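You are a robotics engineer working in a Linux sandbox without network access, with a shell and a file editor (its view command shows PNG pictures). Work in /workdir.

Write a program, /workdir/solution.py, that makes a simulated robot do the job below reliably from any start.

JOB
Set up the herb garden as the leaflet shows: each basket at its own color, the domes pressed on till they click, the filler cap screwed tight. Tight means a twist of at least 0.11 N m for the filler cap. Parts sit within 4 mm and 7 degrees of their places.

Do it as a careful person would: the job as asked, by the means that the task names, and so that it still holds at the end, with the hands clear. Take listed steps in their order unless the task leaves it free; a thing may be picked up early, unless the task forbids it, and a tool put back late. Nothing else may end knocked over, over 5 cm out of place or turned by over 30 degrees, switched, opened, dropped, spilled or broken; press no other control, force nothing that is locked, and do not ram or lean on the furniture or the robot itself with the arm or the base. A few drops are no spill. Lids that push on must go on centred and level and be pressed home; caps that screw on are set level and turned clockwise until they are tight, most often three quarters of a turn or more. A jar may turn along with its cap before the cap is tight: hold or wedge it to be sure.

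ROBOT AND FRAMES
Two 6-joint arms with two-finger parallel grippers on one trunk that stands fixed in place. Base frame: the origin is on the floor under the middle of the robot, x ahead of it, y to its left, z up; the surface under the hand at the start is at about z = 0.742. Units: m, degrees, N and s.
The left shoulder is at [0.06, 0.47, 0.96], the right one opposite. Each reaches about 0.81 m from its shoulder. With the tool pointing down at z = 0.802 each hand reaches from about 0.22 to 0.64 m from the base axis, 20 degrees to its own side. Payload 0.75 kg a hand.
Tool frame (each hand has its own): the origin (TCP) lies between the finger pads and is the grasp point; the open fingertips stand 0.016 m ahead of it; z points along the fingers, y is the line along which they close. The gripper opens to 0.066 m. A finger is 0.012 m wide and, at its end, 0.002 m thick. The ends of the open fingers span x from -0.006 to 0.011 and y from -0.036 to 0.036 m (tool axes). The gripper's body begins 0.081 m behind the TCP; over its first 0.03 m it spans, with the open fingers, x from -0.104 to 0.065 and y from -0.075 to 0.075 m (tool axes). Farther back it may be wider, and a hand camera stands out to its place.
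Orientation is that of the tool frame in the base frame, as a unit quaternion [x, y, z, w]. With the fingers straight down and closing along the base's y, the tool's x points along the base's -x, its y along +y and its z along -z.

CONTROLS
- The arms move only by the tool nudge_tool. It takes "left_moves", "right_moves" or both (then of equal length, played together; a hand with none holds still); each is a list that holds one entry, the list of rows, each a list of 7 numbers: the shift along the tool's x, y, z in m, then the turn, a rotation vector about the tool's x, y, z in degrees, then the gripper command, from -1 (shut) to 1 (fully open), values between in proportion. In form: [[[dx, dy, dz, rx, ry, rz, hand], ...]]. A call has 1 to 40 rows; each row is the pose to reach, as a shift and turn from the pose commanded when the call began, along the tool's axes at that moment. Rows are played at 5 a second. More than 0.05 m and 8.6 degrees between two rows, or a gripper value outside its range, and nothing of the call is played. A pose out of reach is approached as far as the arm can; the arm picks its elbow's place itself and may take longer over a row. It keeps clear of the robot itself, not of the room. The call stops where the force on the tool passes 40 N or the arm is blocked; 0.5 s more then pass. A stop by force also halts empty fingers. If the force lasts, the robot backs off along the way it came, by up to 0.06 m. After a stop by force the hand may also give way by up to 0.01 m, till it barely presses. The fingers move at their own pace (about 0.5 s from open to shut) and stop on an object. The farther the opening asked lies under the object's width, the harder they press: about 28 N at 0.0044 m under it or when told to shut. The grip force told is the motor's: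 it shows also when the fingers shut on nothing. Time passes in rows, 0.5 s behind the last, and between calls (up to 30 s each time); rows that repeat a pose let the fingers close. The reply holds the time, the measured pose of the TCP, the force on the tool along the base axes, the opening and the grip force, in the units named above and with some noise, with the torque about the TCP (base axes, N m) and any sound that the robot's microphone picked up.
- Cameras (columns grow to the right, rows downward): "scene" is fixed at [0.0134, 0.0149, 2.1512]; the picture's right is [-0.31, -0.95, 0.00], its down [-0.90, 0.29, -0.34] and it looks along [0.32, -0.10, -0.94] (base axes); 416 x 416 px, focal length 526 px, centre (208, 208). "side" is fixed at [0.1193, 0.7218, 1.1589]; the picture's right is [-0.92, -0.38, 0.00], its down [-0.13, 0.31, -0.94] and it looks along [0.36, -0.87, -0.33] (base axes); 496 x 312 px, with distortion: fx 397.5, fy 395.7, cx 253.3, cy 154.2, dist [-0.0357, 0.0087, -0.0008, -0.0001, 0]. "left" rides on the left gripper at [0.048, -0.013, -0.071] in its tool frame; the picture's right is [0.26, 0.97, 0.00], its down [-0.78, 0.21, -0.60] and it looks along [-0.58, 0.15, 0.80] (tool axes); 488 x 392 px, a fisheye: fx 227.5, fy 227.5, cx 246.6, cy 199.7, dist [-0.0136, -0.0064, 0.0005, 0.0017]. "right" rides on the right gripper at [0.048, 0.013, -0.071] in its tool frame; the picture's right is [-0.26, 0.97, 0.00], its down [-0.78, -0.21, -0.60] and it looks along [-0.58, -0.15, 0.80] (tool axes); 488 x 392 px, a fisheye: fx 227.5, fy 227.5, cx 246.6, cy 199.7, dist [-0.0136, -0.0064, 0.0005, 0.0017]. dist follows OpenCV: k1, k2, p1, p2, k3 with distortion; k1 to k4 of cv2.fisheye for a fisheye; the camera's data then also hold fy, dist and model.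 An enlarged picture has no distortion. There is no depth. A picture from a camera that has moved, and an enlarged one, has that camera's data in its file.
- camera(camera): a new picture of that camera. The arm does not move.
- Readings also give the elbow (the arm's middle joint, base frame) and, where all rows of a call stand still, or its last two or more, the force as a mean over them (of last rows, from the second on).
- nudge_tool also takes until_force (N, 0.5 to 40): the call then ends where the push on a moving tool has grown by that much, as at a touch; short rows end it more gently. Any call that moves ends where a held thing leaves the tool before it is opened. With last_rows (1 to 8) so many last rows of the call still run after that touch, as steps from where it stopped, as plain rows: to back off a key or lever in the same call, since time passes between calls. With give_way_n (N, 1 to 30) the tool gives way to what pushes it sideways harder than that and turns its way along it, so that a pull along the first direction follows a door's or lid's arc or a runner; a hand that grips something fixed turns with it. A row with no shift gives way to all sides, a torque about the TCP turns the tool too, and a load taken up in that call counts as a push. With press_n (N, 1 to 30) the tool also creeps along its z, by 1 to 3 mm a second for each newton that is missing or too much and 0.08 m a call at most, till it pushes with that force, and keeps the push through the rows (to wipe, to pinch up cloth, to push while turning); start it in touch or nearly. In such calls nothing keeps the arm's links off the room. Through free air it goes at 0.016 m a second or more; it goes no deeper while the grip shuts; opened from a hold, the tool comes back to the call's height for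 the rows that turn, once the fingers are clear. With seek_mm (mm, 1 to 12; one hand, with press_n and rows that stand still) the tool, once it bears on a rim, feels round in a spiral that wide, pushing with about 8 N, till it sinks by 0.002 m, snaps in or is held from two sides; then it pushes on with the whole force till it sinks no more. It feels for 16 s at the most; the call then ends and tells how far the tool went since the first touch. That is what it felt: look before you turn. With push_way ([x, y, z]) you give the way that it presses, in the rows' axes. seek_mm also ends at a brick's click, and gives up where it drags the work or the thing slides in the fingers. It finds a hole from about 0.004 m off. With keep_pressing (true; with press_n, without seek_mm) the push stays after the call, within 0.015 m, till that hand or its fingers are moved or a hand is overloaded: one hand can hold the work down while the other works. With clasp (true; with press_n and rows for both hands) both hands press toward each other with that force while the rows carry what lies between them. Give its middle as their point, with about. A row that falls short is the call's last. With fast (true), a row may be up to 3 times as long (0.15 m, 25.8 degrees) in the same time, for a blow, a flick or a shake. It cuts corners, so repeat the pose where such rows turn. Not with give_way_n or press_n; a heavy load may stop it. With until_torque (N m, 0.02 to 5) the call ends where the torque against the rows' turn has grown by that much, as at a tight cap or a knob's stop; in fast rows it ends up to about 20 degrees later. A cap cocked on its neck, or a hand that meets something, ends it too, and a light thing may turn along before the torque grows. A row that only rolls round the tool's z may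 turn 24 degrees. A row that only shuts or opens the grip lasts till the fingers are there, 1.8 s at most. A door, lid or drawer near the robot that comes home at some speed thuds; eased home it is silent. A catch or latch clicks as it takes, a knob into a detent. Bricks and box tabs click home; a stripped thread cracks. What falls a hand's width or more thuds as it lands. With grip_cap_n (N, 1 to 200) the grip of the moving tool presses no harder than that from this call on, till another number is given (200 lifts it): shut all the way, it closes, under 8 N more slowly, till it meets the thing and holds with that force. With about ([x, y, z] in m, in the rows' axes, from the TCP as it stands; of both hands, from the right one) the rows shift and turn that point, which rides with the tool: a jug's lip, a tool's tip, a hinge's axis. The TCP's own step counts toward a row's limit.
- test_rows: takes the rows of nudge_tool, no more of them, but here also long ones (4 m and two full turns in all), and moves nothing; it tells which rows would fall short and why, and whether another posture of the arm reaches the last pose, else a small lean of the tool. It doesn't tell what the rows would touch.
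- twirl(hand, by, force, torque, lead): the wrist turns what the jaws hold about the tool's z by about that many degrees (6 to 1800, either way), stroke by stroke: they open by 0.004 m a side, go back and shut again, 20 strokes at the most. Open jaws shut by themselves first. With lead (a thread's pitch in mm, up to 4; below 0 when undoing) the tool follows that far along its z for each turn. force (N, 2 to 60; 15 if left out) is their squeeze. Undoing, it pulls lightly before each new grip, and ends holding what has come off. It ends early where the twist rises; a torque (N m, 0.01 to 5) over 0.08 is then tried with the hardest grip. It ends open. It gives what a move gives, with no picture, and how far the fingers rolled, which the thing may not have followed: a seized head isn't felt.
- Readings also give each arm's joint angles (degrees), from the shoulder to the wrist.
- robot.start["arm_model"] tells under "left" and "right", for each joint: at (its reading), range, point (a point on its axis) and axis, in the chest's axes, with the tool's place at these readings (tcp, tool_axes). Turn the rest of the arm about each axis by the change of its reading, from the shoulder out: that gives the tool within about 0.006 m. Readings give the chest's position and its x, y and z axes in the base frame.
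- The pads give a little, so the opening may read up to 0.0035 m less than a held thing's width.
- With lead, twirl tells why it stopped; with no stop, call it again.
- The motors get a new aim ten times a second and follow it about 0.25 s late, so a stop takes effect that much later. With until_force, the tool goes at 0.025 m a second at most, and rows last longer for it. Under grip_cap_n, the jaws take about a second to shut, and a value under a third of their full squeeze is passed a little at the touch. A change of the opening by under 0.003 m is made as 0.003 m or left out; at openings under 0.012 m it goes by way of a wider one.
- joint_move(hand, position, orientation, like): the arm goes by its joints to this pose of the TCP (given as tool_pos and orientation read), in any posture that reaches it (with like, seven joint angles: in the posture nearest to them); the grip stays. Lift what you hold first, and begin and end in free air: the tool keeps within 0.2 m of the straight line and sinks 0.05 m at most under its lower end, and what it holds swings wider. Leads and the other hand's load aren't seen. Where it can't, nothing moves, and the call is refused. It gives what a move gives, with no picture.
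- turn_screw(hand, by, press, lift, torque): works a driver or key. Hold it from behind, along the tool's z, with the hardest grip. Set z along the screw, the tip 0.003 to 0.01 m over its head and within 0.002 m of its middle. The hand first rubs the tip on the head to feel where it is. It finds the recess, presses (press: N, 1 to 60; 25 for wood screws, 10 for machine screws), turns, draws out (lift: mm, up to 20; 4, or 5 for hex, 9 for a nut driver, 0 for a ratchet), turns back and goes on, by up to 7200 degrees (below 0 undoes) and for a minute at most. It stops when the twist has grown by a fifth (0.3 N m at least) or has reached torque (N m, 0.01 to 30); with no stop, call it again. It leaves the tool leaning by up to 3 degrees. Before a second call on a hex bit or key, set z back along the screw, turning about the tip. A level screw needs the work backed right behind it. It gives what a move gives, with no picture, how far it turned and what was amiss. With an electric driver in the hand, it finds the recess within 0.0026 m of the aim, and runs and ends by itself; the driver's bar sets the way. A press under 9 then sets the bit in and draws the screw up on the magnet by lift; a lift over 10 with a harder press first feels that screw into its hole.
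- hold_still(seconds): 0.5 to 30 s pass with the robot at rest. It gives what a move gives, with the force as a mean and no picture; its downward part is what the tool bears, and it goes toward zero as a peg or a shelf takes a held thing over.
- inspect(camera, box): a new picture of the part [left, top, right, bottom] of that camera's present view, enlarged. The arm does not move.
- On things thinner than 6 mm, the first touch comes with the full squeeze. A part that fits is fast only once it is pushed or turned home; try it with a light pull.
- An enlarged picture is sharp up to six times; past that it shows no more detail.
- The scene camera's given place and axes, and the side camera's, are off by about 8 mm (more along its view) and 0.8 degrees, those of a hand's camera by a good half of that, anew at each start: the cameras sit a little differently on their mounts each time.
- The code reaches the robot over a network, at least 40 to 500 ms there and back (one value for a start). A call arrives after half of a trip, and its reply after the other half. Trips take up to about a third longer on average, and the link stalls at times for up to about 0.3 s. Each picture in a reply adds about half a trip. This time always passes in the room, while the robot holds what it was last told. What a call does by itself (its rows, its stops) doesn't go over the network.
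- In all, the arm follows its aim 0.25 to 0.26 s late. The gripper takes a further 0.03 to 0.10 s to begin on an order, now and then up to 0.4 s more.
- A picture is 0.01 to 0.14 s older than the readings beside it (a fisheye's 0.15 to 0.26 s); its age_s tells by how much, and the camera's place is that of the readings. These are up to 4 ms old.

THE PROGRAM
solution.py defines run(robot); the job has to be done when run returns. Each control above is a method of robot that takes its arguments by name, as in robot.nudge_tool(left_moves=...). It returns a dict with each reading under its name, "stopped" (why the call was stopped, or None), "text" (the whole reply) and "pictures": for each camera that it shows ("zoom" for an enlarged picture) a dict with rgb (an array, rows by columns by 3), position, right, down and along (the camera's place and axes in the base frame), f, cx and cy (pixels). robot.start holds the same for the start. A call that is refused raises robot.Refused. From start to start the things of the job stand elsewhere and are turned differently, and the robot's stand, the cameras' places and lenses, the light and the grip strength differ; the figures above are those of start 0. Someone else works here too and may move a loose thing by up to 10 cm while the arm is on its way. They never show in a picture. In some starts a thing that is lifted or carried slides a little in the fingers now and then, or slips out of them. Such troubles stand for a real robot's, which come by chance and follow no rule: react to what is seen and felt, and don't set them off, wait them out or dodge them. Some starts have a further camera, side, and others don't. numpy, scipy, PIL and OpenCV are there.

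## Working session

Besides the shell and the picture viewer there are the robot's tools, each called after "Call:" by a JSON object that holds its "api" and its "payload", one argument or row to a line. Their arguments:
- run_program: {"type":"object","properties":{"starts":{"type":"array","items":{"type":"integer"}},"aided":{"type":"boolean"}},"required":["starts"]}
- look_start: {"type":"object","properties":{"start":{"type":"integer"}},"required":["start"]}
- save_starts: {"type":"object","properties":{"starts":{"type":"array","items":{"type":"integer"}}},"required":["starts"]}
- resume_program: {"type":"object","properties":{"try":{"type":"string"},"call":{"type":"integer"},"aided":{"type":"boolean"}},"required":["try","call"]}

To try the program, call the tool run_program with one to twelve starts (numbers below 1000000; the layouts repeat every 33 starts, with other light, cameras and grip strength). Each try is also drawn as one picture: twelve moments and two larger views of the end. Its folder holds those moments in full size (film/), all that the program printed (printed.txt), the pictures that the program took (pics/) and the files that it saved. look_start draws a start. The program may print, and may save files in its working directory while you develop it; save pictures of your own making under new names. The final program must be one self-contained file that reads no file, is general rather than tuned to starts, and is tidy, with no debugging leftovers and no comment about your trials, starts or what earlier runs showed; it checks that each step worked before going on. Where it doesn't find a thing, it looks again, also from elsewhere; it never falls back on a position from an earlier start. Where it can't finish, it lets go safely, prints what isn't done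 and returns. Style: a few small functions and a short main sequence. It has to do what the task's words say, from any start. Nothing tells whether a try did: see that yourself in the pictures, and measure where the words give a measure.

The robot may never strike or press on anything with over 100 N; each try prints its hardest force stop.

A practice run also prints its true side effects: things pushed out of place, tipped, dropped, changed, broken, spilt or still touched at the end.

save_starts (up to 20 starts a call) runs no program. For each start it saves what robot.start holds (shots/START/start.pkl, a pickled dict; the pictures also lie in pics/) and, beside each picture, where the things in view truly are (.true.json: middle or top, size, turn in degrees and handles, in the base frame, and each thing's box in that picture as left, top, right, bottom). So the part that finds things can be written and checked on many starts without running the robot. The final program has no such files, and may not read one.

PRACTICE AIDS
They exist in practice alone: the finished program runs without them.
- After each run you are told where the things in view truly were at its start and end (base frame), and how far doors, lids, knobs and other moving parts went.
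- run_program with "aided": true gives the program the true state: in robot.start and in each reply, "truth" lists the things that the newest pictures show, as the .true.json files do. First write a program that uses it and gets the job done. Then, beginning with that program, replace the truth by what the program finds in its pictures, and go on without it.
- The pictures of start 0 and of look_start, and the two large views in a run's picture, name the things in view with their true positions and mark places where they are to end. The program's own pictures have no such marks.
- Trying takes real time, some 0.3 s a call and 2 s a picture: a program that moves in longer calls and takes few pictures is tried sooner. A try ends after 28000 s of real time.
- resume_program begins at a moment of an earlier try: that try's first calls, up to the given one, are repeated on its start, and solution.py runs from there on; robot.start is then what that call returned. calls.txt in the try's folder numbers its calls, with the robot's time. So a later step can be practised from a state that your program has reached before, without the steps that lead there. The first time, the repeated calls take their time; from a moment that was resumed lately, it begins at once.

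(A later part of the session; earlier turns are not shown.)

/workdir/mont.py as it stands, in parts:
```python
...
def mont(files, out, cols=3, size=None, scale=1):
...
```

View /workdir/v/a.png

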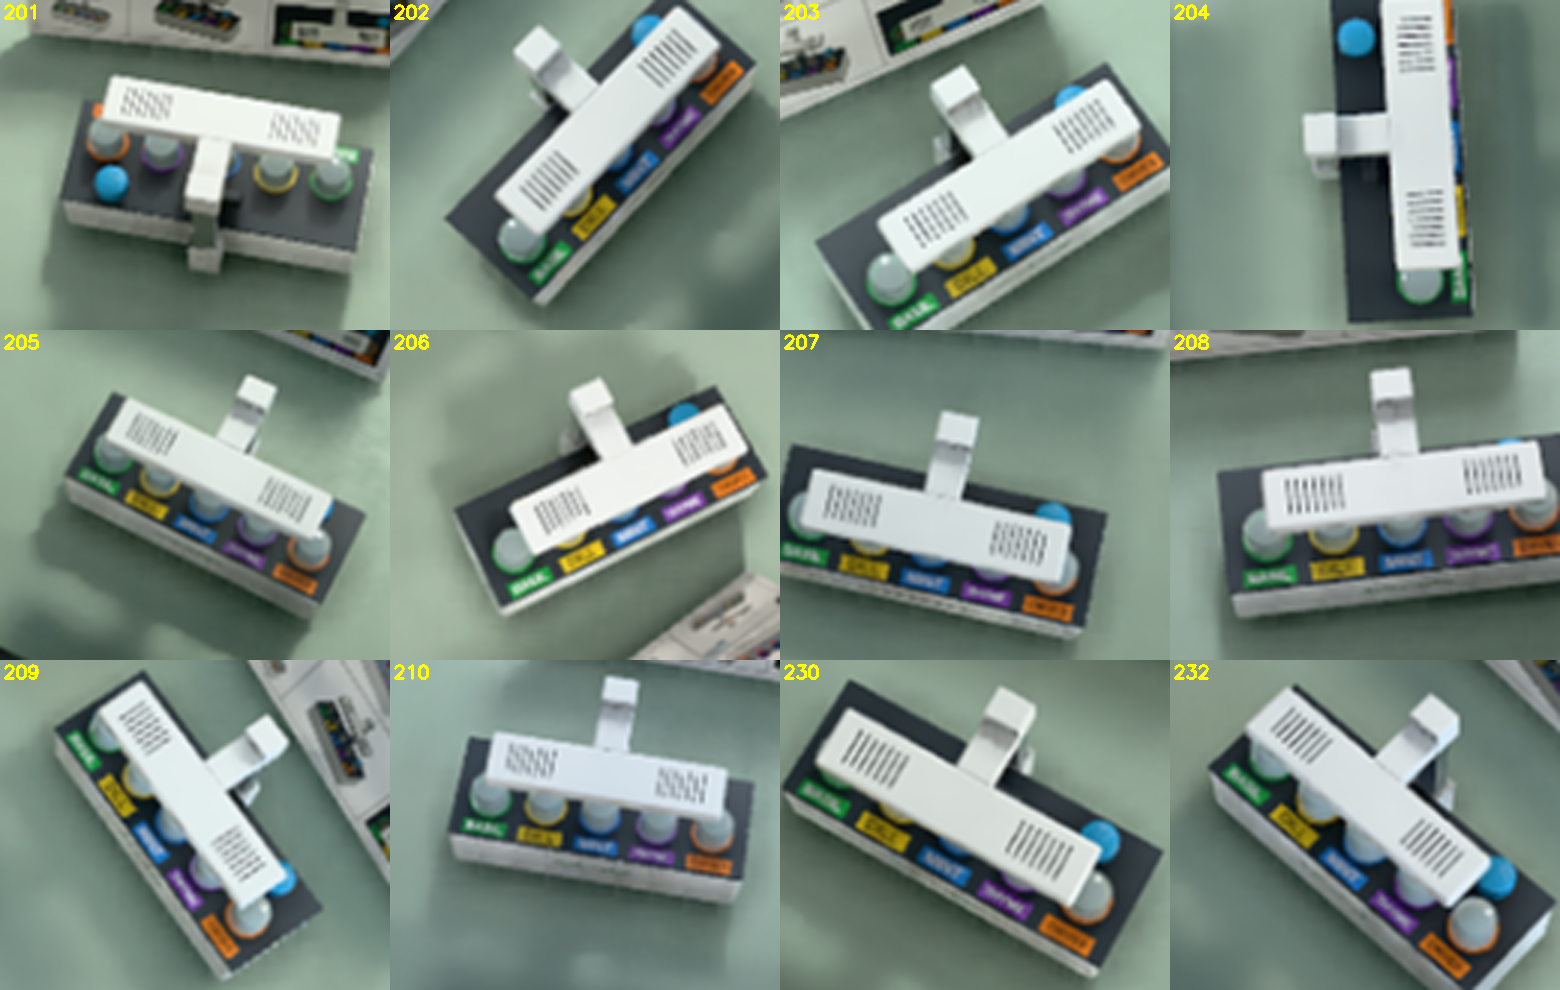

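```bash
cd /workdir && cat > side.py <<'E'
import sys,glob,cv2,mont,json,numpy as np
ims=[]
for d in sorted(glob.glob(f'runs/{int(sys.argv[1]):03d}_*')):
    n=lambda f:int(f.split('/')[-1].split('_')[0])
    f=min((max(glob.glob(f'{d}/pics/*_{c}.png'),key=n) for c in ('left','right')),key=n)
    c=cv2.resize(cv2.imread(f)[10:200,130:370],None,fx=1.7,fy=1.7,interpolation=cv2.INTER_CUBIC); cv2.putText(c,d.split('start')[1],(3,18),0,.6,(0,255,255),2); ims.append(c)
mont.mont(ims,'v/a.png',4)
E
python3 side.py 76; grep -H "left the tool\|slipped" runs/0{42,48,49,57,58,60,64,65,76}_*/printed.txt | sed 's/runs\///; s/\/printed.txt//; s/: the held.*//'
```

```text
042_start107:pump: stopped in row 1 (right hand)
042_start112:lamp: stopped in row 3 (right hand)
042_start113:filler cap: stopped in row 3 (right hand)
048_start127:deck: stopped in row 6 (left hand)
049_start132:deck: stopped in row 6 (left hand)
049_start143:deck: stopped in row 7 (left hand)
058_start155:filler cap: stopped in row 9 (right hand)
058_start156:lamp: stopped in row 6 (right hand)
058_start157:pump: stopped in row 7 (left hand)
058_start162:post: stopped in row 6 (right hand)
064_start179:deck: stopped in row 7 (right hand)
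064_start181:post: stopped in row 6 (right hand)
064_start187:post: stopped in row 6 (right hand)
065_start196:post: stopped in row 6 (right hand)
065_start197:lamp: stopped in row 5 (right hand)
076_start204:lamp: stopped in row 7 (right hand)
076_start207:lamp: stopped in row 7 (right hand)
076_start232:pump: stopped in row 6 (left hand)
```

View /workdir/v/a.png

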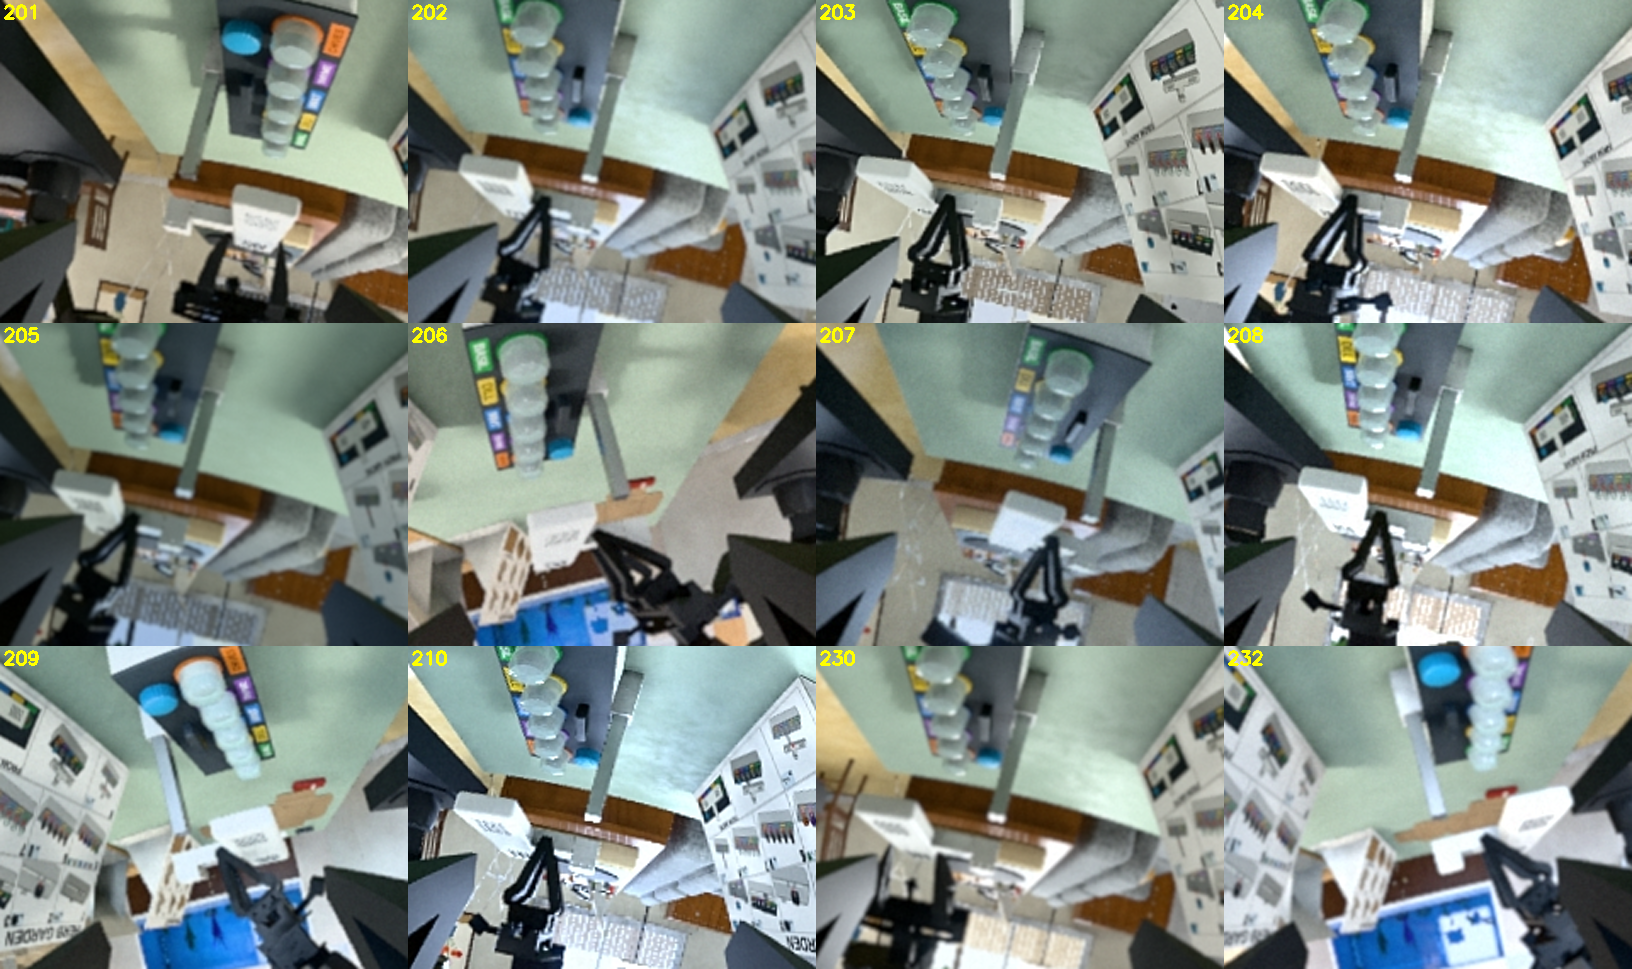

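```bash
cd /workdir && cmp solution.py final_076.py && echo same
```

```text
same
```

Call:
{"api": "run_program", "payload": {
  "starts": [211,212,213,214,215,216,217,218,219,220,221,222]
}}

```text
start 211: the program ran to its end; ended at 1109 s after 679 calls; force stops 0; side effects: none; picture: runs/077_start211/film.png
truly, at the start (base frame, m): herb garden tank middle [0.469, -0.151, 0.765], turned -98.0 degrees; garden pump middle [0.344, -0.335, 0.755], turned -39.0 degrees; herb garden deck middle [0.362, 0.138, 0.747], turned -104.0 degrees; green pod basket middle [0.317, -0.42, 0.757], turned -110.0 degrees; peat sponge middle [0.566, -0.216, 0.76], turned -124.0 degrees; yellow pod basket middle [0.267, -0.057, 0.757], turned -151.0 degrees; peat sponge middle [0.475, -0.359, 0.76], turned 79.0 degrees; blue pod basket middle [0.249, -0.393, 0.757], turned -33.0 degrees; peat sponge middle [0.607, -0.053, 0.76], turned 173.0 degrees; purple pod basket middle [0.238, -0.221, 0.757], turned -95.0 degrees; peat sponge middle [0.287, -0.294, 0.76], turned 72.0 degrees; orange pod basket middle [0.309, -0.19, 0.757], turned -177.0 degrees; peat sponge middle [0.555, -0.29, 0.76], turned 37.0 degrees; lamp post middle [0.256, -0.467, 0.74], turned -104.0 degrees; grow lamp middle [0.49, -0.5, 0.747], turned 20.0 degrees; filler cap middle [0.326, -0.254, 0.74], turned -14.0 degrees
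truly, at the end (base frame, m): herb garden tank middle [0.467, -0.15, 0.765], turned -99.0 degrees; garden pump middle [0.489, -0.083, 0.761], turned 81.0 degrees; herb garden deck middle [0.456, -0.147, 0.807], turned -99.0 degrees; green pod basket middle [0.46, -0.033, 0.792], turned 123.0 degrees; peat sponge middle [0.453, -0.088, 0.798], turned -120.0 degrees; yellow pod basket middle [0.453, -0.089, 0.792], turned -176.0 degrees; peat sponge middle [0.427, -0.259, 0.798], turned 89.0 degrees; blue pod basket middle [0.444, -0.146, 0.792], turned -28.0 degrees; peat sponge middle [0.459, -0.034, 0.798], turned -134.0 degrees; purple pod basket middle [0.436, -0.2, 0.792], turned -80.0 degrees; peat sponge middle [0.435, -0.2, 0.798], turned 43.0 degrees; orange pod basket middle [0.427, -0.259, 0.792], turned 179.0 degrees; peat sponge middle [0.445, -0.146, 0.798], turned 72.0 degrees; lamp post middle [0.519, -0.158, 0.842], turned -99.0 degrees; grow lamp middle [0.472, -0.15, 0.909], turned -99.0 degrees; filler cap middle [0.473, -0.251, 0.811], turned -7.0 degrees

start 212: the program ran to its end; ended at 1196 s after 703 calls; force stops 0; side effects: none; picture: runs/077_start212/film.png
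truly, at the start (base frame, m): herb garden tank middle [0.445, -0.124, 0.765], turned 78.0 degrees; garden pump middle [0.264, -0.569, 0.755], turned 163.0 degrees; herb garden deck middle [0.304, 0.131, 0.748], turned 88.0 degrees; green pod basket middle [0.275, -0.336, 0.757], turned 109.0 degrees; peat sponge middle [0.321, -0.151, 0.76], turned 90.0 degrees; yellow pod basket middle [0.249, -0.082, 0.757], turned 16.0 degrees; peat sponge middle [0.275, -0.196, 0.76], turned -155.0 degrees; blue pod basket middle [0.344, -0.421, 0.757], turned 178.0 degrees; peat sponge middle [0.418, -0.353, 0.76], turned 11.0 degrees; purple pod basket middle [0.211, -0.263, 0.757], turned -101.0 degrees; peat sponge middle [0.213, -0.334, 0.76], turned -123.0 degrees; orange pod basket middle [0.2, -0.15, 0.757], turned -120.0 degrees; peat sponge middle [0.466, -0.345, 0.76], turned -28.0 degrees; lamp post middle [0.288, -0.479, 0.74], turned -93.0 degrees; grow lamp middle [0.56, -0.532, 0.748], turned -122.0 degrees; filler cap middle [0.43, -0.417, 0.741], turned 22.0 degrees
truly, at the end (base frame, m): herb garden tank middle [0.445, -0.125, 0.765], turned 78.0 degrees; garden pump middle [0.42, -0.19, 0.761], turned -103.0 degrees; herb garden deck middle [0.458, -0.126, 0.808], turned 78.0 degrees; green pod basket middle [0.446, -0.239, 0.792], turned 117.0 degrees; peat sponge middle [0.491, -0.018, 0.798], turned -98.0 degrees; yellow pod basket middle [0.458, -0.183, 0.792], turned 23.0 degrees; peat sponge middle [0.481, -0.074, 0.798], turned 131.0 degrees; blue pod basket middle [0.47, -0.129, 0.792], turned -167.0 degrees; peat sponge middle [0.446, -0.24, 0.798], turned 21.0 degrees; purple pod basket middle [0.481, -0.073, 0.792], turned 80.0 degrees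; peat sponge middle [0.471, -0.129, 0.798], turned -168.0 degrees; orange pod basket middle [0.492, -0.018, 0.792], turned 127.0 degrees; peat sponge middle [0.459, -0.184, 0.798], turned 10.0 degrees; lamp post middle [0.392, -0.113, 0.842], turned -102.0 degrees; grow lamp middle [0.439, -0.123, 0.909], turned 78.0 degrees; filler cap middle [0.446, -0.021, 0.812], turned -19.0 degrees
orange basket: it is not between the fingers

start 213: the program ran to its end; ended at 1500 s after 797 calls; force stops 0; side effects: none; picture: runs/077_start213/film.png
truly, at the start (base frame, m): herb garden tank middle [0.489, 0.073, 0.773], turned -77.0 degrees; garden pump middle [0.472, -0.149, 0.763], turned 99.0 degrees; herb garden deck middle [0.265, 0.295, 0.755], turned -79.0 degrees; green pod basket middle [0.327, -0.168, 0.765], turned -127.0 degrees; peat sponge middle [0.367, 0.096, 0.768], turned -35.0 degrees; yellow pod basket middle [0.367, 0.013, 0.765], turned 177.0 degrees; peat sponge middle [0.529, 0.265, 0.768], turned -66.0 degrees; blue pod basket middle [0.43, -0.232, 0.765], turned -152.0 degrees; peat sponge middle [0.417, -0.093, 0.768], turned 150.0 degrees; purple pod basket middle [0.319, -0.091, 0.765], turned -80.0 degrees; peat sponge middle [0.633, -0.006, 0.768], turned -118.0 degrees; orange pod basket middle [0.298, 0.071, 0.765], turned -108.0 degrees; peat sponge middle [0.489, -0.367, 0.768], turned 167.0 degrees; lamp post middle [0.425, -0.332, 0.748], turned -78.0 degrees; grow lamp middle [0.628, -0.201, 0.755], turned -82.0 degrees; filler cap middle [0.515, -0.214, 0.748], turned 49.0 degrees
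truly, at the end (base frame, m): herb garden tank middle [0.487, 0.072, 0.773], turned -77.0 degrees; garden pump middle [0.483, 0.144, 0.769], turned -77.0 degrees; herb garden deck middle [0.477, 0.068, 0.815], turned -77.0 degrees; green pod basket middle [0.441, 0.177, 0.8], turned 39.0 degrees; peat sponge middle [0.453, 0.122, 0.806], turned -68.0 degrees; yellow pod basket middle [0.453, 0.122, 0.8], turned -149.0 degrees; peat sponge middle [0.442, 0.177, 0.806], turned -65.0 degrees; blue pod basket middle [0.465, 0.067, 0.8], turned 41.0 degrees; peat sponge middle [0.465, 0.068, 0.806], turned 130.0 degrees; purple pod basket middle [0.478, 0.01, 0.8], turned -71.0 degrees; peat sponge middle [0.477, 0.01, 0.806], turned 60.0 degrees; orange pod basket middle [0.489, -0.046, 0.8], turned -124.0 degrees; peat sponge middle [0.489, -0.045, 0.806], turned 0.0 degrees; lamp post middle [0.54, 0.084, 0.85], turned -77.0 degrees; grow lamp middle [0.493, 0.073, 0.917], turned -77.0 degrees; filler cap middle [0.531, -0.022, 0.819], turned -59.0 degrees
yellow basket: it is not where it was

start 214: the program ran to its end; ended at 1365 s after 702 calls; force stops 0; side effects: none; picture: runs/077_start214/film.png
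truly, at the start (base frame, m): herb garden tank middle [0.514, -0.18, 0.765], turned -92.0 degrees; garden pump middle [0.531, -0.385, 0.755], turned 83.0 degrees; herb garden deck middle [0.36, 0.064, 0.748], turned -98.0 degrees; green pod basket middle [0.406, -0.404, 0.757], turned 144.0 degrees; peat sponge middle [0.661, -0.176, 0.76], turned -136.0 degrees; yellow pod basket middle [0.333, -0.149, 0.757], turned 114.0 degrees; peat sponge middle [0.624, -0.244, 0.76], turned 94.0 degrees; blue pod basket middle [0.293, -0.345, 0.757], turned -91.0 degrees; peat sponge middle [0.318, -0.513, 0.76], turned 168.0 degrees; purple pod basket middle [0.354, -0.326, 0.757], turned 175.0 degrees; peat sponge middle [0.4, -0.261, 0.76], turned 15.0 degrees; orange pod basket middle [0.341, -0.228, 0.757], turned -75.0 degrees; peat sponge middle [0.4, -0.198, 0.76], turned -104.0 degrees; lamp post middle [0.387, -0.586, 0.74], turned -93.0 degrees; grow lamp middle [0.635, -0.521, 0.748], turned 8.0 degrees; filler cap middle [0.473, -0.413, 0.741], turned -105.0 degrees
truly, at the end (base frame, m): herb garden tank middle [0.514, -0.18, 0.765], turned -92.0 degrees; garden pump middle [0.527, -0.11, 0.761], turned -93.0 degrees; herb garden deck middle [0.502, -0.179, 0.808], turned -92.0 degrees; green pod basket middle [0.495, -0.066, 0.792], turned -106.0 degrees; peat sponge middle [0.494, -0.066, 0.798], turned -158.0 degrees; yellow pod basket middle [0.491, -0.123, 0.792], turned 79.0 degrees; peat sponge middle [0.49, -0.179, 0.798], turned 104.0 degrees; blue pod basket middle [0.49, -0.179, 0.792], turned -95.0 degrees; peat sponge middle [0.488, -0.293, 0.798], turned -141.0 degrees; purple pod basket middle [0.489, -0.235, 0.792], turned 172.0 degrees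; peat sponge middle [0.488, -0.235, 0.798], turned 42.0 degrees; orange pod basket middle [0.488, -0.293, 0.792], turned -92.0 degrees; peat sponge middle [0.491, -0.123, 0.798], turned -51.0 degrees; lamp post middle [0.567, -0.182, 0.842], turned 88.0 degrees; grow lamp middle [0.519, -0.18, 0.909], turned -92.0 degrees; filler cap middle [0.532, -0.28, 0.812], turned -77.0 degrees

start 215: the program ran to its end; ended at 1378 s after 777 calls; force stops 0; side effects: none; picture: runs/077_start215/film.png
truly, at the start (base frame, m): herb garden tank middle [0.472, -0.098, 0.779], turned -95.0 degrees; garden pump middle [0.453, -0.294, 0.769], turned -103.0 degrees; herb garden deck middle [0.305, 0.157, 0.762], turned -93.0 degrees; green pod basket middle [0.336, -0.307, 0.771], turned -95.0 degrees; peat sponge middle [0.375, -0.06, 0.774], turned 111.0 degrees; yellow pod basket middle [0.298, -0.065, 0.771], turned -69.0 degrees; peat sponge middle [0.58, -0.053, 0.774], turned 70.0 degrees; blue pod basket middle [0.256, -0.305, 0.771], turned -113.0 degrees; peat sponge middle [0.52, -0.34, 0.774], turned -22.0 degrees; purple pod basket middle [0.239, -0.212, 0.771], turned -95.0 degrees; peat sponge middle [0.296, -0.514, 0.774], turned -87.0 degrees; orange pod basket middle [0.284, -0.156, 0.771], turned 89.0 degrees; peat sponge middle [0.49, -0.42, 0.774], turned 83.0 degrees; lamp post middle [0.307, -0.443, 0.754], turned -107.0 degrees; grow lamp middle [0.611, -0.451, 0.762], turned 87.0 degrees; filler cap middle [0.335, -0.238, 0.755], turned 10.0 degrees
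truly, at the end (base frame, m): herb garden tank middle [0.472, -0.098, 0.779], turned -95.0 degrees; herb garden deck middle [0.461, -0.097, 0.822], turned -95.0 degrees; green pod basket middle [0.457, 0.019, 0.806], turned 126.0 degrees; peat sponge middle [0.452, -0.039, 0.812], turned 164.0 degrees; yellow pod basket middle [0.453, -0.04, 0.806], turned -87.0 degrees; peat sponge middle [0.458, 0.019, 0.812], turned 51.0 degrees; blue pod basket middle [0.447, -0.096, 0.806], turned -98.0 degrees; peat sponge middle [0.447, -0.096, 0.812], turned 19.0 degrees; purple pod basket middle [0.445, -0.152, 0.806], turned -69.0 degrees; peat sponge middle [0.44, -0.208, 0.812], turned -46.0 degrees; orange pod basket middle [0.44, -0.209, 0.806], turned 86.0 degrees; peat sponge middle [0.444, -0.152, 0.812], turned 107.0 degrees; lamp post middle [0.525, -0.102, 0.856], turned 85.0 degrees; grow lamp middle [0.478, -0.098, 0.924], turned -95.0 degrees; filler cap middle [0.485, -0.199, 0.826], turned 5.0 degrees; pod dome middle [0.453, -0.04, 0.837], turned -122.0 degrees
dome: it is not between the fingers

start 216: the program ran to its end; ended at 1311 s after 779 calls; force stops 0; side effects: none; picture: runs/077_start216/film.png
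truly, at the start (base frame, m): herb garden tank middle [0.556, -0.159, 0.773], turned -87.0 degrees; garden pump middle [0.422, -0.586, 0.763], turned 61.0 degrees; herb garden deck middle [0.354, 0.094, 0.755], turned -87.0 degrees; green pod basket middle [0.437, -0.319, 0.765], turned 51.0 degrees; peat sponge middle [0.695, -0.249, 0.768], turned -84.0 degrees; yellow pod basket middle [0.388, -0.148, 0.765], turned 153.0 degrees; peat sponge middle [0.684, -0.083, 0.768], turned -72.0 degrees; blue pod basket middle [0.337, -0.358, 0.765], turned 4.0 degrees; peat sponge middle [0.409, -0.236, 0.768], turned 23.0 degrees; purple pod basket middle [0.34, -0.298, 0.765], turned -94.0 degrees; peat sponge middle [0.478, -0.564, 0.768], turned -108.0 degrees; orange pod basket middle [0.347, -0.219, 0.765], turned -96.0 degrees; peat sponge middle [0.457, -0.454, 0.768], turned -153.0 degrees; lamp post middle [0.447, -0.514, 0.748], turned -90.0 degrees; grow lamp middle [0.628, -0.489, 0.756], turned 82.0 degrees; filler cap middle [0.49, -0.401, 0.748], turned -105.0 degrees
truly, at the end (base frame, m): herb garden tank middle [0.557, -0.16, 0.773], turned -88.0 degrees; garden pump middle [0.565, -0.089, 0.769], turned 93.0 degrees; herb garden deck middle [0.544, -0.161, 0.815], turned -88.0 degrees; green pod basket middle [0.529, -0.048, 0.8], turned 131.0 degrees; peat sponge middle [0.531, -0.162, 0.806], turned -116.0 degrees; yellow pod basket middle [0.528, -0.105, 0.8], turned 168.0 degrees; peat sponge middle [0.529, -0.048, 0.806], turned -133.0 degrees; blue pod basket middle [0.531, -0.162, 0.8], turned -71.0 degrees; peat sponge middle [0.529, -0.105, 0.806], turned 17.0 degrees; purple pod basket middle [0.533, -0.218, 0.8], turned -91.0 degrees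; peat sponge middle [0.535, -0.275, 0.806], turned -64.0 degrees; orange pod basket middle [0.536, -0.275, 0.8], turned -114.0 degrees; peat sponge middle [0.533, -0.218, 0.806], turned -118.0 degrees; lamp post middle [0.61, -0.158, 0.85], turned 92.0 degrees; grow lamp middle [0.562, -0.159, 0.917], turned -88.0 degrees; filler cap middle [0.581, -0.259, 0.82], turned -58.0 degrees
dome: it is not where it was

start 217: the program ran to its end; ended at 1228 s after 710 calls; force stops 0; side effects: none; picture: runs/077_start217/film.png
truly, at the start (base frame, m): herb garden tank middle [0.477, -0.127, 0.766], turned -83.0 degrees; garden pump middle [0.398, -0.545, 0.756], turned 40.0 degrees; herb garden deck middle [0.281, 0.238, 0.749], turned -98.0 degrees; green pod basket middle [0.272, -0.341, 0.758], turned -114.0 degrees; peat sponge middle [0.396, -0.338, 0.761], turned 172.0 degrees; yellow pod basket middle [0.252, -0.041, 0.758], turned -178.0 degrees; peat sponge middle [0.306, -0.189, 0.761], turned -1.0 degrees; blue pod basket middle [0.253, -0.428, 0.758], turned 136.0 degrees; peat sponge middle [0.321, -0.244, 0.761], turned -37.0 degrees; purple pod basket middle [0.241, -0.222, 0.758], turned -130.0 degrees; peat sponge middle [0.336, -0.068, 0.761], turned -96.0 degrees; orange pod basket middle [0.254, -0.145, 0.758], turned 172.0 degrees; peat sponge middle [0.381, -0.484, 0.761], turned 161.0 degrees; lamp post middle [0.246, -0.515, 0.741], turned -99.0 degrees; grow lamp middle [0.508, -0.465, 0.749], turned -90.0 degrees; filler cap middle [0.375, -0.405, 0.742], turned 83.0 degrees
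truly, at the end (base frame, m): herb garden tank middle [0.477, -0.127, 0.766], turned -82.0 degrees; garden pump middle [0.479, -0.056, 0.762], turned 98.0 degrees; herb garden deck middle [0.466, -0.129, 0.809], turned -82.0 degrees; green pod basket middle [0.44, -0.017, 0.793], turned 104.0 degrees; peat sponge middle [0.462, -0.186, 0.799], turned 172.0 degrees; yellow pod basket middle [0.446, -0.075, 0.793], turned 58.0 degrees; peat sponge middle [0.446, -0.076, 0.799], turned 70.0 degrees; blue pod basket middle [0.455, -0.129, 0.793], turned 162.0 degrees; peat sponge middle [0.455, -0.13, 0.799], turned -42.0 degrees; purple pod basket middle [0.462, -0.186, 0.793], turned -113.0 degrees; peat sponge middle [0.439, -0.017, 0.799], turned -101.0 degrees; orange pod basket middle [0.469, -0.242, 0.793], turned 146.0 degrees; peat sponge middle [0.469, -0.243, 0.799], turned -180.0 degrees; lamp post middle [0.53, -0.12, 0.843], turned -82.0 degrees; grow lamp middle [0.483, -0.126, 0.91], turned -82.0 degrees; filler cap middle [0.512, -0.223, 0.813], turned 91.0 degrees
pump: it is not where it was

start 218: the program ran to its end; ended at 1279 s after 759 calls; force stops 0; side effects: none; picture: runs/077_start218/film.png
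truly, at the start (base frame, m): herb garden tank middle [0.46, 0.03, 0.771], turned -82.0 degrees; garden pump middle [0.455, -0.19, 0.761], turned -64.0 degrees; herb garden deck middle [0.248, 0.217, 0.753], turned -74.0 degrees; green pod basket middle [0.416, -0.307, 0.763], turned -111.0 degrees; peat sponge middle [0.404, -0.195, 0.766], turned -37.0 degrees; yellow pod basket middle [0.267, 0.004, 0.763], turned 19.0 degrees; peat sponge middle [0.547, -0.148, 0.766], turned -107.0 degrees; blue pod basket middle [0.346, -0.193, 0.763], turned -88.0 degrees; peat sponge middle [0.283, -0.21, 0.766], turned 153.0 degrees; purple pod basket middle [0.263, -0.121, 0.763], turned -71.0 degrees; peat sponge middle [0.329, -0.117, 0.766], turned -167.0 degrees; orange pod basket middle [0.342, -0.045, 0.763], turned 179.0 degrees; peat sponge middle [0.59, -0.134, 0.766], turned -83.0 degrees; lamp post middle [0.367, -0.391, 0.746], turned -88.0 degrees; grow lamp middle [0.664, -0.299, 0.753], turned -73.0 degrees; filler cap middle [0.536, -0.261, 0.746], turned -104.0 degrees
truly, at the end (base frame, m): herb garden tank middle [0.46, 0.03, 0.771], turned -82.0 degrees; garden pump middle [0.462, 0.101, 0.767], turned -82.0 degrees; herb garden deck middle [0.449, 0.028, 0.813], turned -82.0 degrees; green pod basket middle [0.422, 0.138, 0.798], turned -46.0 degrees; peat sponge middle [0.446, -0.031, 0.804], turned -6.0 degrees; yellow pod basket middle [0.429, 0.082, 0.798], turned 26.0 degrees; peat sponge middle [0.436, 0.027, 0.804], turned -114.0 degrees; blue pod basket middle [0.436, 0.027, 0.798], turned -22.0 degrees; peat sponge middle [0.454, -0.088, 0.804], turned 148.0 degrees; purple pod basket middle [0.447, -0.031, 0.798], turned -118.0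 degrees; peat sponge middle [0.422, 0.138, 0.804], turned -146.0 degrees; orange pod basket middle [0.455, -0.087, 0.798], turned -170.0 degrees; peat sponge middle [0.428, 0.083, 0.804], turned -25.0 degrees; lamp post middle [0.513, 0.038, 0.848], turned -82.0 degrees; grow lamp middle [0.465, 0.031, 0.915], turned -82.0 degrees; filler cap middle [0.496, -0.066, 0.817], turned -81.0 degrees
deck: it or its place does not show
green basket: it is not where it was

start 219: the program ran to its end; ended at 1337 s after 788 calls; force stops 0; side effects: none; picture: runs/077_start219/film.png
truly, at the start (base frame, m): herb garden tank middle [0.529, -0.058, 0.775], turned -89.0 degrees; garden pump middle [0.291, -0.459, 0.765], turned -173.0 degrees; herb garden deck middle [0.364, 0.251, 0.757], turned -85.0 degrees; green pod basket middle [0.297, -0.233, 0.767], turned -83.0 degrees; peat sponge middle [0.419, -0.033, 0.77], turned -36.0 degrees; yellow pod basket middle [0.351, 0.021, 0.767], turned -7.0 degrees; peat sponge middle [0.546, 0.187, 0.77], turned 165.0 degrees; blue pod basket middle [0.31, -0.333, 0.767], turned -34.0 degrees; peat sponge middle [0.646, -0.216, 0.77], turned 40.0 degrees; purple pod basket middle [0.328, -0.168, 0.767], turned -104.0 degrees; peat sponge middle [0.435, -0.356, 0.77], turned 175.0 degrees; orange pod basket middle [0.29, -0.08, 0.767], turned -100.0 degrees; peat sponge middle [0.644, -0.166, 0.77], turned -40.0 degrees; lamp post middle [0.377, -0.406, 0.75], turned -86.0 degrees; grow lamp middle [0.576, -0.388, 0.757], turned -88.0 degrees; filler cap middle [0.387, -0.235, 0.75], turned -138.0 degrees
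truly, at the end (base frame, m): herb garden tank middle [0.529, -0.058, 0.775], turned -88.0 degrees; garden pump middle [0.537, 0.013, 0.771], turned 92.0 degrees; herb garden deck middle [0.517, -0.058, 0.817], turned -88.0 degrees; green pod basket middle [0.501, 0.057, 0.802], turned 65.0 degrees; peat sponge middle [0.503, -0.001, 0.808], turned -43.0 degrees; yellow pod basket middle [0.504, -0.001, 0.802], turned -15.0 degrees; peat sponge middle [0.501, 0.057, 0.808], turned 153.0 degrees; blue pod basket middle [0.505, -0.058, 0.802], turned -180.0 degrees; peat sponge middle [0.508, -0.115, 0.808], turned 56.0 degrees; purple pod basket middle [0.508, -0.115, 0.802], turned -131.0 degrees; peat sponge middle [0.51, -0.171, 0.808], turned -164.0 degrees; orange pod basket middle [0.51, -0.172, 0.802], turned -124.0 degrees; peat sponge middle [0.504, -0.058, 0.808], turned -24.0 degrees; lamp post middle [0.582, -0.056, 0.852], turned -88.0 degrees; grow lamp middle [0.534, -0.058, 0.919], turned -88.0 degrees; filler cap middle [0.554, -0.156, 0.821], turned 164.0 degrees
dome: it is not where it was
dome: stopped in row 10 (right hand): the held thing left the tool; the commanded pose is now the measured one
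lamp: stopped in row 6 (right hand): the held thing left the tool; the commanded pose is now the measured one

start 220: the program ran to its end; ended at 1472 s after 759 calls; force stops 0; side effects: none; picture: runs/077_start220/film.png
truly, at the start (base frame, m): herb garden tank middle [0.46, -0.057, 0.77], turned -84.0 degrees; garden pump middle [0.415, -0.263, 0.76], turned -52.0 degrees; herb garden deck middle [0.279, 0.194, 0.752], turned -84.0 degrees; green pod basket middle [0.281, -0.27, 0.762], turned 173.0 degrees; peat sponge middle [0.523, -0.253, 0.765], turned -88.0 degrees; yellow pod basket middle [0.258, -0.014, 0.762], turned -98.0 degrees; peat sponge middle [0.336, -0.372, 0.765], turned -83.0 degrees; blue pod basket middle [0.241, -0.359, 0.762], turned -43.0 degrees; peat sponge middle [0.569, 0.148, 0.765], turned 72.0 degrees; purple pod basket middle [0.254, -0.187, 0.762], turned -79.0 degrees; peat sponge middle [0.349, -0.079, 0.765], turned -164.0 degrees; orange pod basket middle [0.329, -0.003, 0.762], turned -116.0 degrees; peat sponge middle [0.344, -0.126, 0.765], turned 48.0 degrees; lamp post middle [0.33, -0.465, 0.745], turned -102.0 degrees; grow lamp middle [0.59, -0.381, 0.752], turned 174.0 degrees; filler cap middle [0.412, -0.329, 0.745], turned 16.0 degrees
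truly, at the end (base frame, m): herb garden tank middle [0.459, -0.057, 0.77], turned -84.0 degrees; garden pump middle [0.463, 0.014, 0.766], turned -84.0 degrees; herb garden deck middle [0.447, -0.057, 0.812], turned -84.0 degrees; green pod basket middle [0.425, 0.055, 0.797], turned -7.0 degrees; peat sponge middle [0.439, -0.115, 0.803], turned -71.0 degrees; yellow pod basket middle [0.428, -0.003, 0.797], turned -121.0 degrees; peat sponge middle [0.448, -0.172, 0.803], turned -64.0 degrees; blue pod basket middle [0.435, -0.06, 0.797], turned 82.0 degrees; peat sponge middle [0.424, 0.056, 0.803], turned 66.0 degrees; purple pod basket middle [0.44, -0.115, 0.797], turned -78.0 degrees; peat sponge middle [0.427, -0.003, 0.803], turned -160.0 degrees; orange pod basket middle [0.448, -0.171, 0.797], turned -127.0 degrees; peat sponge middle [0.435, -0.059, 0.803], turned 40.0 degrees; lamp post middle [0.513, -0.052, 0.847], turned 96.0 degrees; grow lamp middle [0.465, -0.057, 0.914], turned -84.0 degrees; filler cap middle [0.49, -0.153, 0.816], turned 34.0 degrees
pump: stopped in row 4 (right hand): the held thing left the tool; the commanded pose is now the measured one
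deck: stopped in row 6 (left hand): the held thing left the tool; the commanded pose is now the measured one

start 221: the program ran to its end; ended at 2241 s after 1265 calls; force stops 0; side effects: none; picture: runs/077_start221/film.png
truly, at the start (base frame, m): herb garden tank middle [0.447, -0.083, 0.765], turned -82.0 degrees; garden pump middle [0.351, -0.522, 0.755], turned 154.0 degrees; herb garden deck middle [0.251, 0.113, 0.747], turned -79.0 degrees; green pod basket middle [0.311, -0.303, 0.757], turned -65.0 degrees; peat sponge middle [0.565, 0.152, 0.76], turned -76.0 degrees; yellow pod basket middle [0.319, -0.091, 0.757], turned -149.0 degrees; peat sponge middle [0.469, 0.13, 0.76], turned 78.0 degrees; blue pod basket middle [0.288, -0.377, 0.757], turned -149.0 degrees; peat sponge middle [0.55, -0.014, 0.76], turned 112.0 degrees; purple pod basket middle [0.295, -0.23, 0.757], turned 63.0 degrees; peat sponge middle [0.377, -0.297, 0.76], turned -107.0 degrees; orange pod basket middle [0.233, -0.131, 0.757], turned -76.0 degrees; peat sponge middle [0.35, -0.378, 0.76], turned 114.0 degrees; lamp post middle [0.371, -0.462, 0.74], turned -82.0 degrees; grow lamp middle [0.603, -0.396, 0.747], turned -169.0 degrees; filler cap middle [0.41, -0.381, 0.74], turned 44.0 degrees
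truly, at the end (base frame, m): herb garden tank middle [0.447, -0.083, 0.765], turned -82.0 degrees; garden pump middle [0.448, -0.012, 0.761], turned -82.0 degrees; herb garden deck middle [0.251, 0.113, 0.747], turned -79.0 degrees; green pod basket middle [0.311, -0.303, 0.757], turned -65.0 degrees; peat sponge middle [0.565, 0.152, 0.76], turned -76.0 degrees; yellow pod basket middle [0.319, -0.091, 0.757], turned -149.0 degrees; peat sponge middle [0.469, 0.13, 0.76], turned 78.0 degrees; blue pod basket middle [0.288, -0.377, 0.757], turned -149.0 degrees; peat sponge middle [0.55, -0.014, 0.76], turned 112.0 degrees; purple pod basket middle [0.295, -0.23, 0.757], turned 63.0 degrees; peat sponge middle [0.377, -0.297, 0.76], turned -107.0 degrees; orange pod basket middle [0.233, -0.131, 0.757], turned -76.0 degrees; peat sponge middle [0.35, -0.378, 0.76], turned 114.0 degrees; lamp post middle [0.371, -0.462, 0.74], turned -82.0 degrees; grow lamp middle [0.603, -0.396, 0.747], turned -169.0 degrees; filler cap middle [0.41, -0.381, 0.74], turned 44.0 degrees
pump: it is not where it was
pump: it does not show in its place
pump: no camera shows the pump
pump: no grip reaches both the part and its place
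pump: no camera shows the pump
pump: something is in the way
pump: no camera shows the pump
pump: no camera shows the pump
pump: no camera shows the pump
pump: no camera shows the pump
pump: no camera shows the pump
pump: no camera shows the pump
Stopped, as the pump could not be fitted. Not done: deck, lamp, post, blue basket, green basket, orange basket, purple basket, yellow basket, filler cap, pump, sponge, sponge, sponge, sponge, sponge, dome, dome, dome, dome, dome

start 222: the program ran to its end; ended at 1278 s after 686 calls; force stops 0; side effects: none; picture: runs/077_start222/film.png
truly, at the start (base frame, m): herb garden tank middle [0.448, -0.107, 0.778], turned -91.0 degrees; garden pump middle [0.413, -0.552, 0.768], turned 104.0 degrees; herb garden deck middle [0.313, 0.241, 0.761], turned 92.0 degrees; green pod basket middle [0.24, -0.307, 0.77], turned -88.0 degrees; peat sponge middle [0.563, -0.036, 0.773], turned -177.0 degrees; yellow pod basket middle [0.324, 0.011, 0.77], turned 52.0 degrees; peat sponge middle [0.334, -0.19, 0.773], turned 105.0 degrees; blue pod basket middle [0.234, -0.381, 0.77], turned 154.0 degrees; peat sponge middle [0.582, -0.094, 0.773], turned 151.0 degrees; purple pod basket middle [0.335, -0.296, 0.77], turned -87.0 degrees; peat sponge middle [0.561, -0.209, 0.773], turned -74.0 degrees; orange pod basket middle [0.29, -0.112, 0.77], turned -128.0 degrees; peat sponge middle [0.295, -0.395, 0.773], turned 59.0 degrees; lamp post middle [0.291, -0.529, 0.753], turned -113.0 degrees; grow lamp middle [0.573, -0.455, 0.761], turned 121.0 degrees; filler cap middle [0.411, -0.482, 0.754], turned 5.0 degrees
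truly, at the end (base frame, m): herb garden tank middle [0.448, -0.107, 0.778], turned -91.0 degrees; garden pump middle [0.461, -0.036, 0.774], turned -90.0 degrees; herb garden deck middle [0.437, -0.107, 0.821], turned -91.0 degrees; green pod basket middle [0.425, 0.006, 0.805], turned -163.0 degrees; peat sponge middle [0.425, 0.005, 0.811], turned -121.0 degrees; yellow pod basket middle [0.425, -0.051, 0.805], turned 63.0 degrees; peat sponge middle [0.425, -0.107, 0.811], turned 146.0 degrees; blue pod basket middle [0.426, -0.108, 0.805], turned -168.0 degrees; peat sponge middle [0.426, -0.052, 0.811], turned 162.0 degrees; purple pod basket middle [0.424, -0.163, 0.805], turned -69.0 degrees; peat sponge middle [0.424, -0.162, 0.811], turned -101.0 degrees; orange pod basket middle [0.424, -0.222, 0.805], turned -158.0 degrees; peat sponge middle [0.424, -0.223, 0.811], turned 74.0 degrees; lamp post middle [0.501, -0.107, 0.855], turned 89.0 degrees; grow lamp middle [0.453, -0.107, 0.922], turned -91.0 degrees; filler cap middle [0.469, -0.208, 0.825], turned 35.0 degrees
green basket: it is not where it was
```

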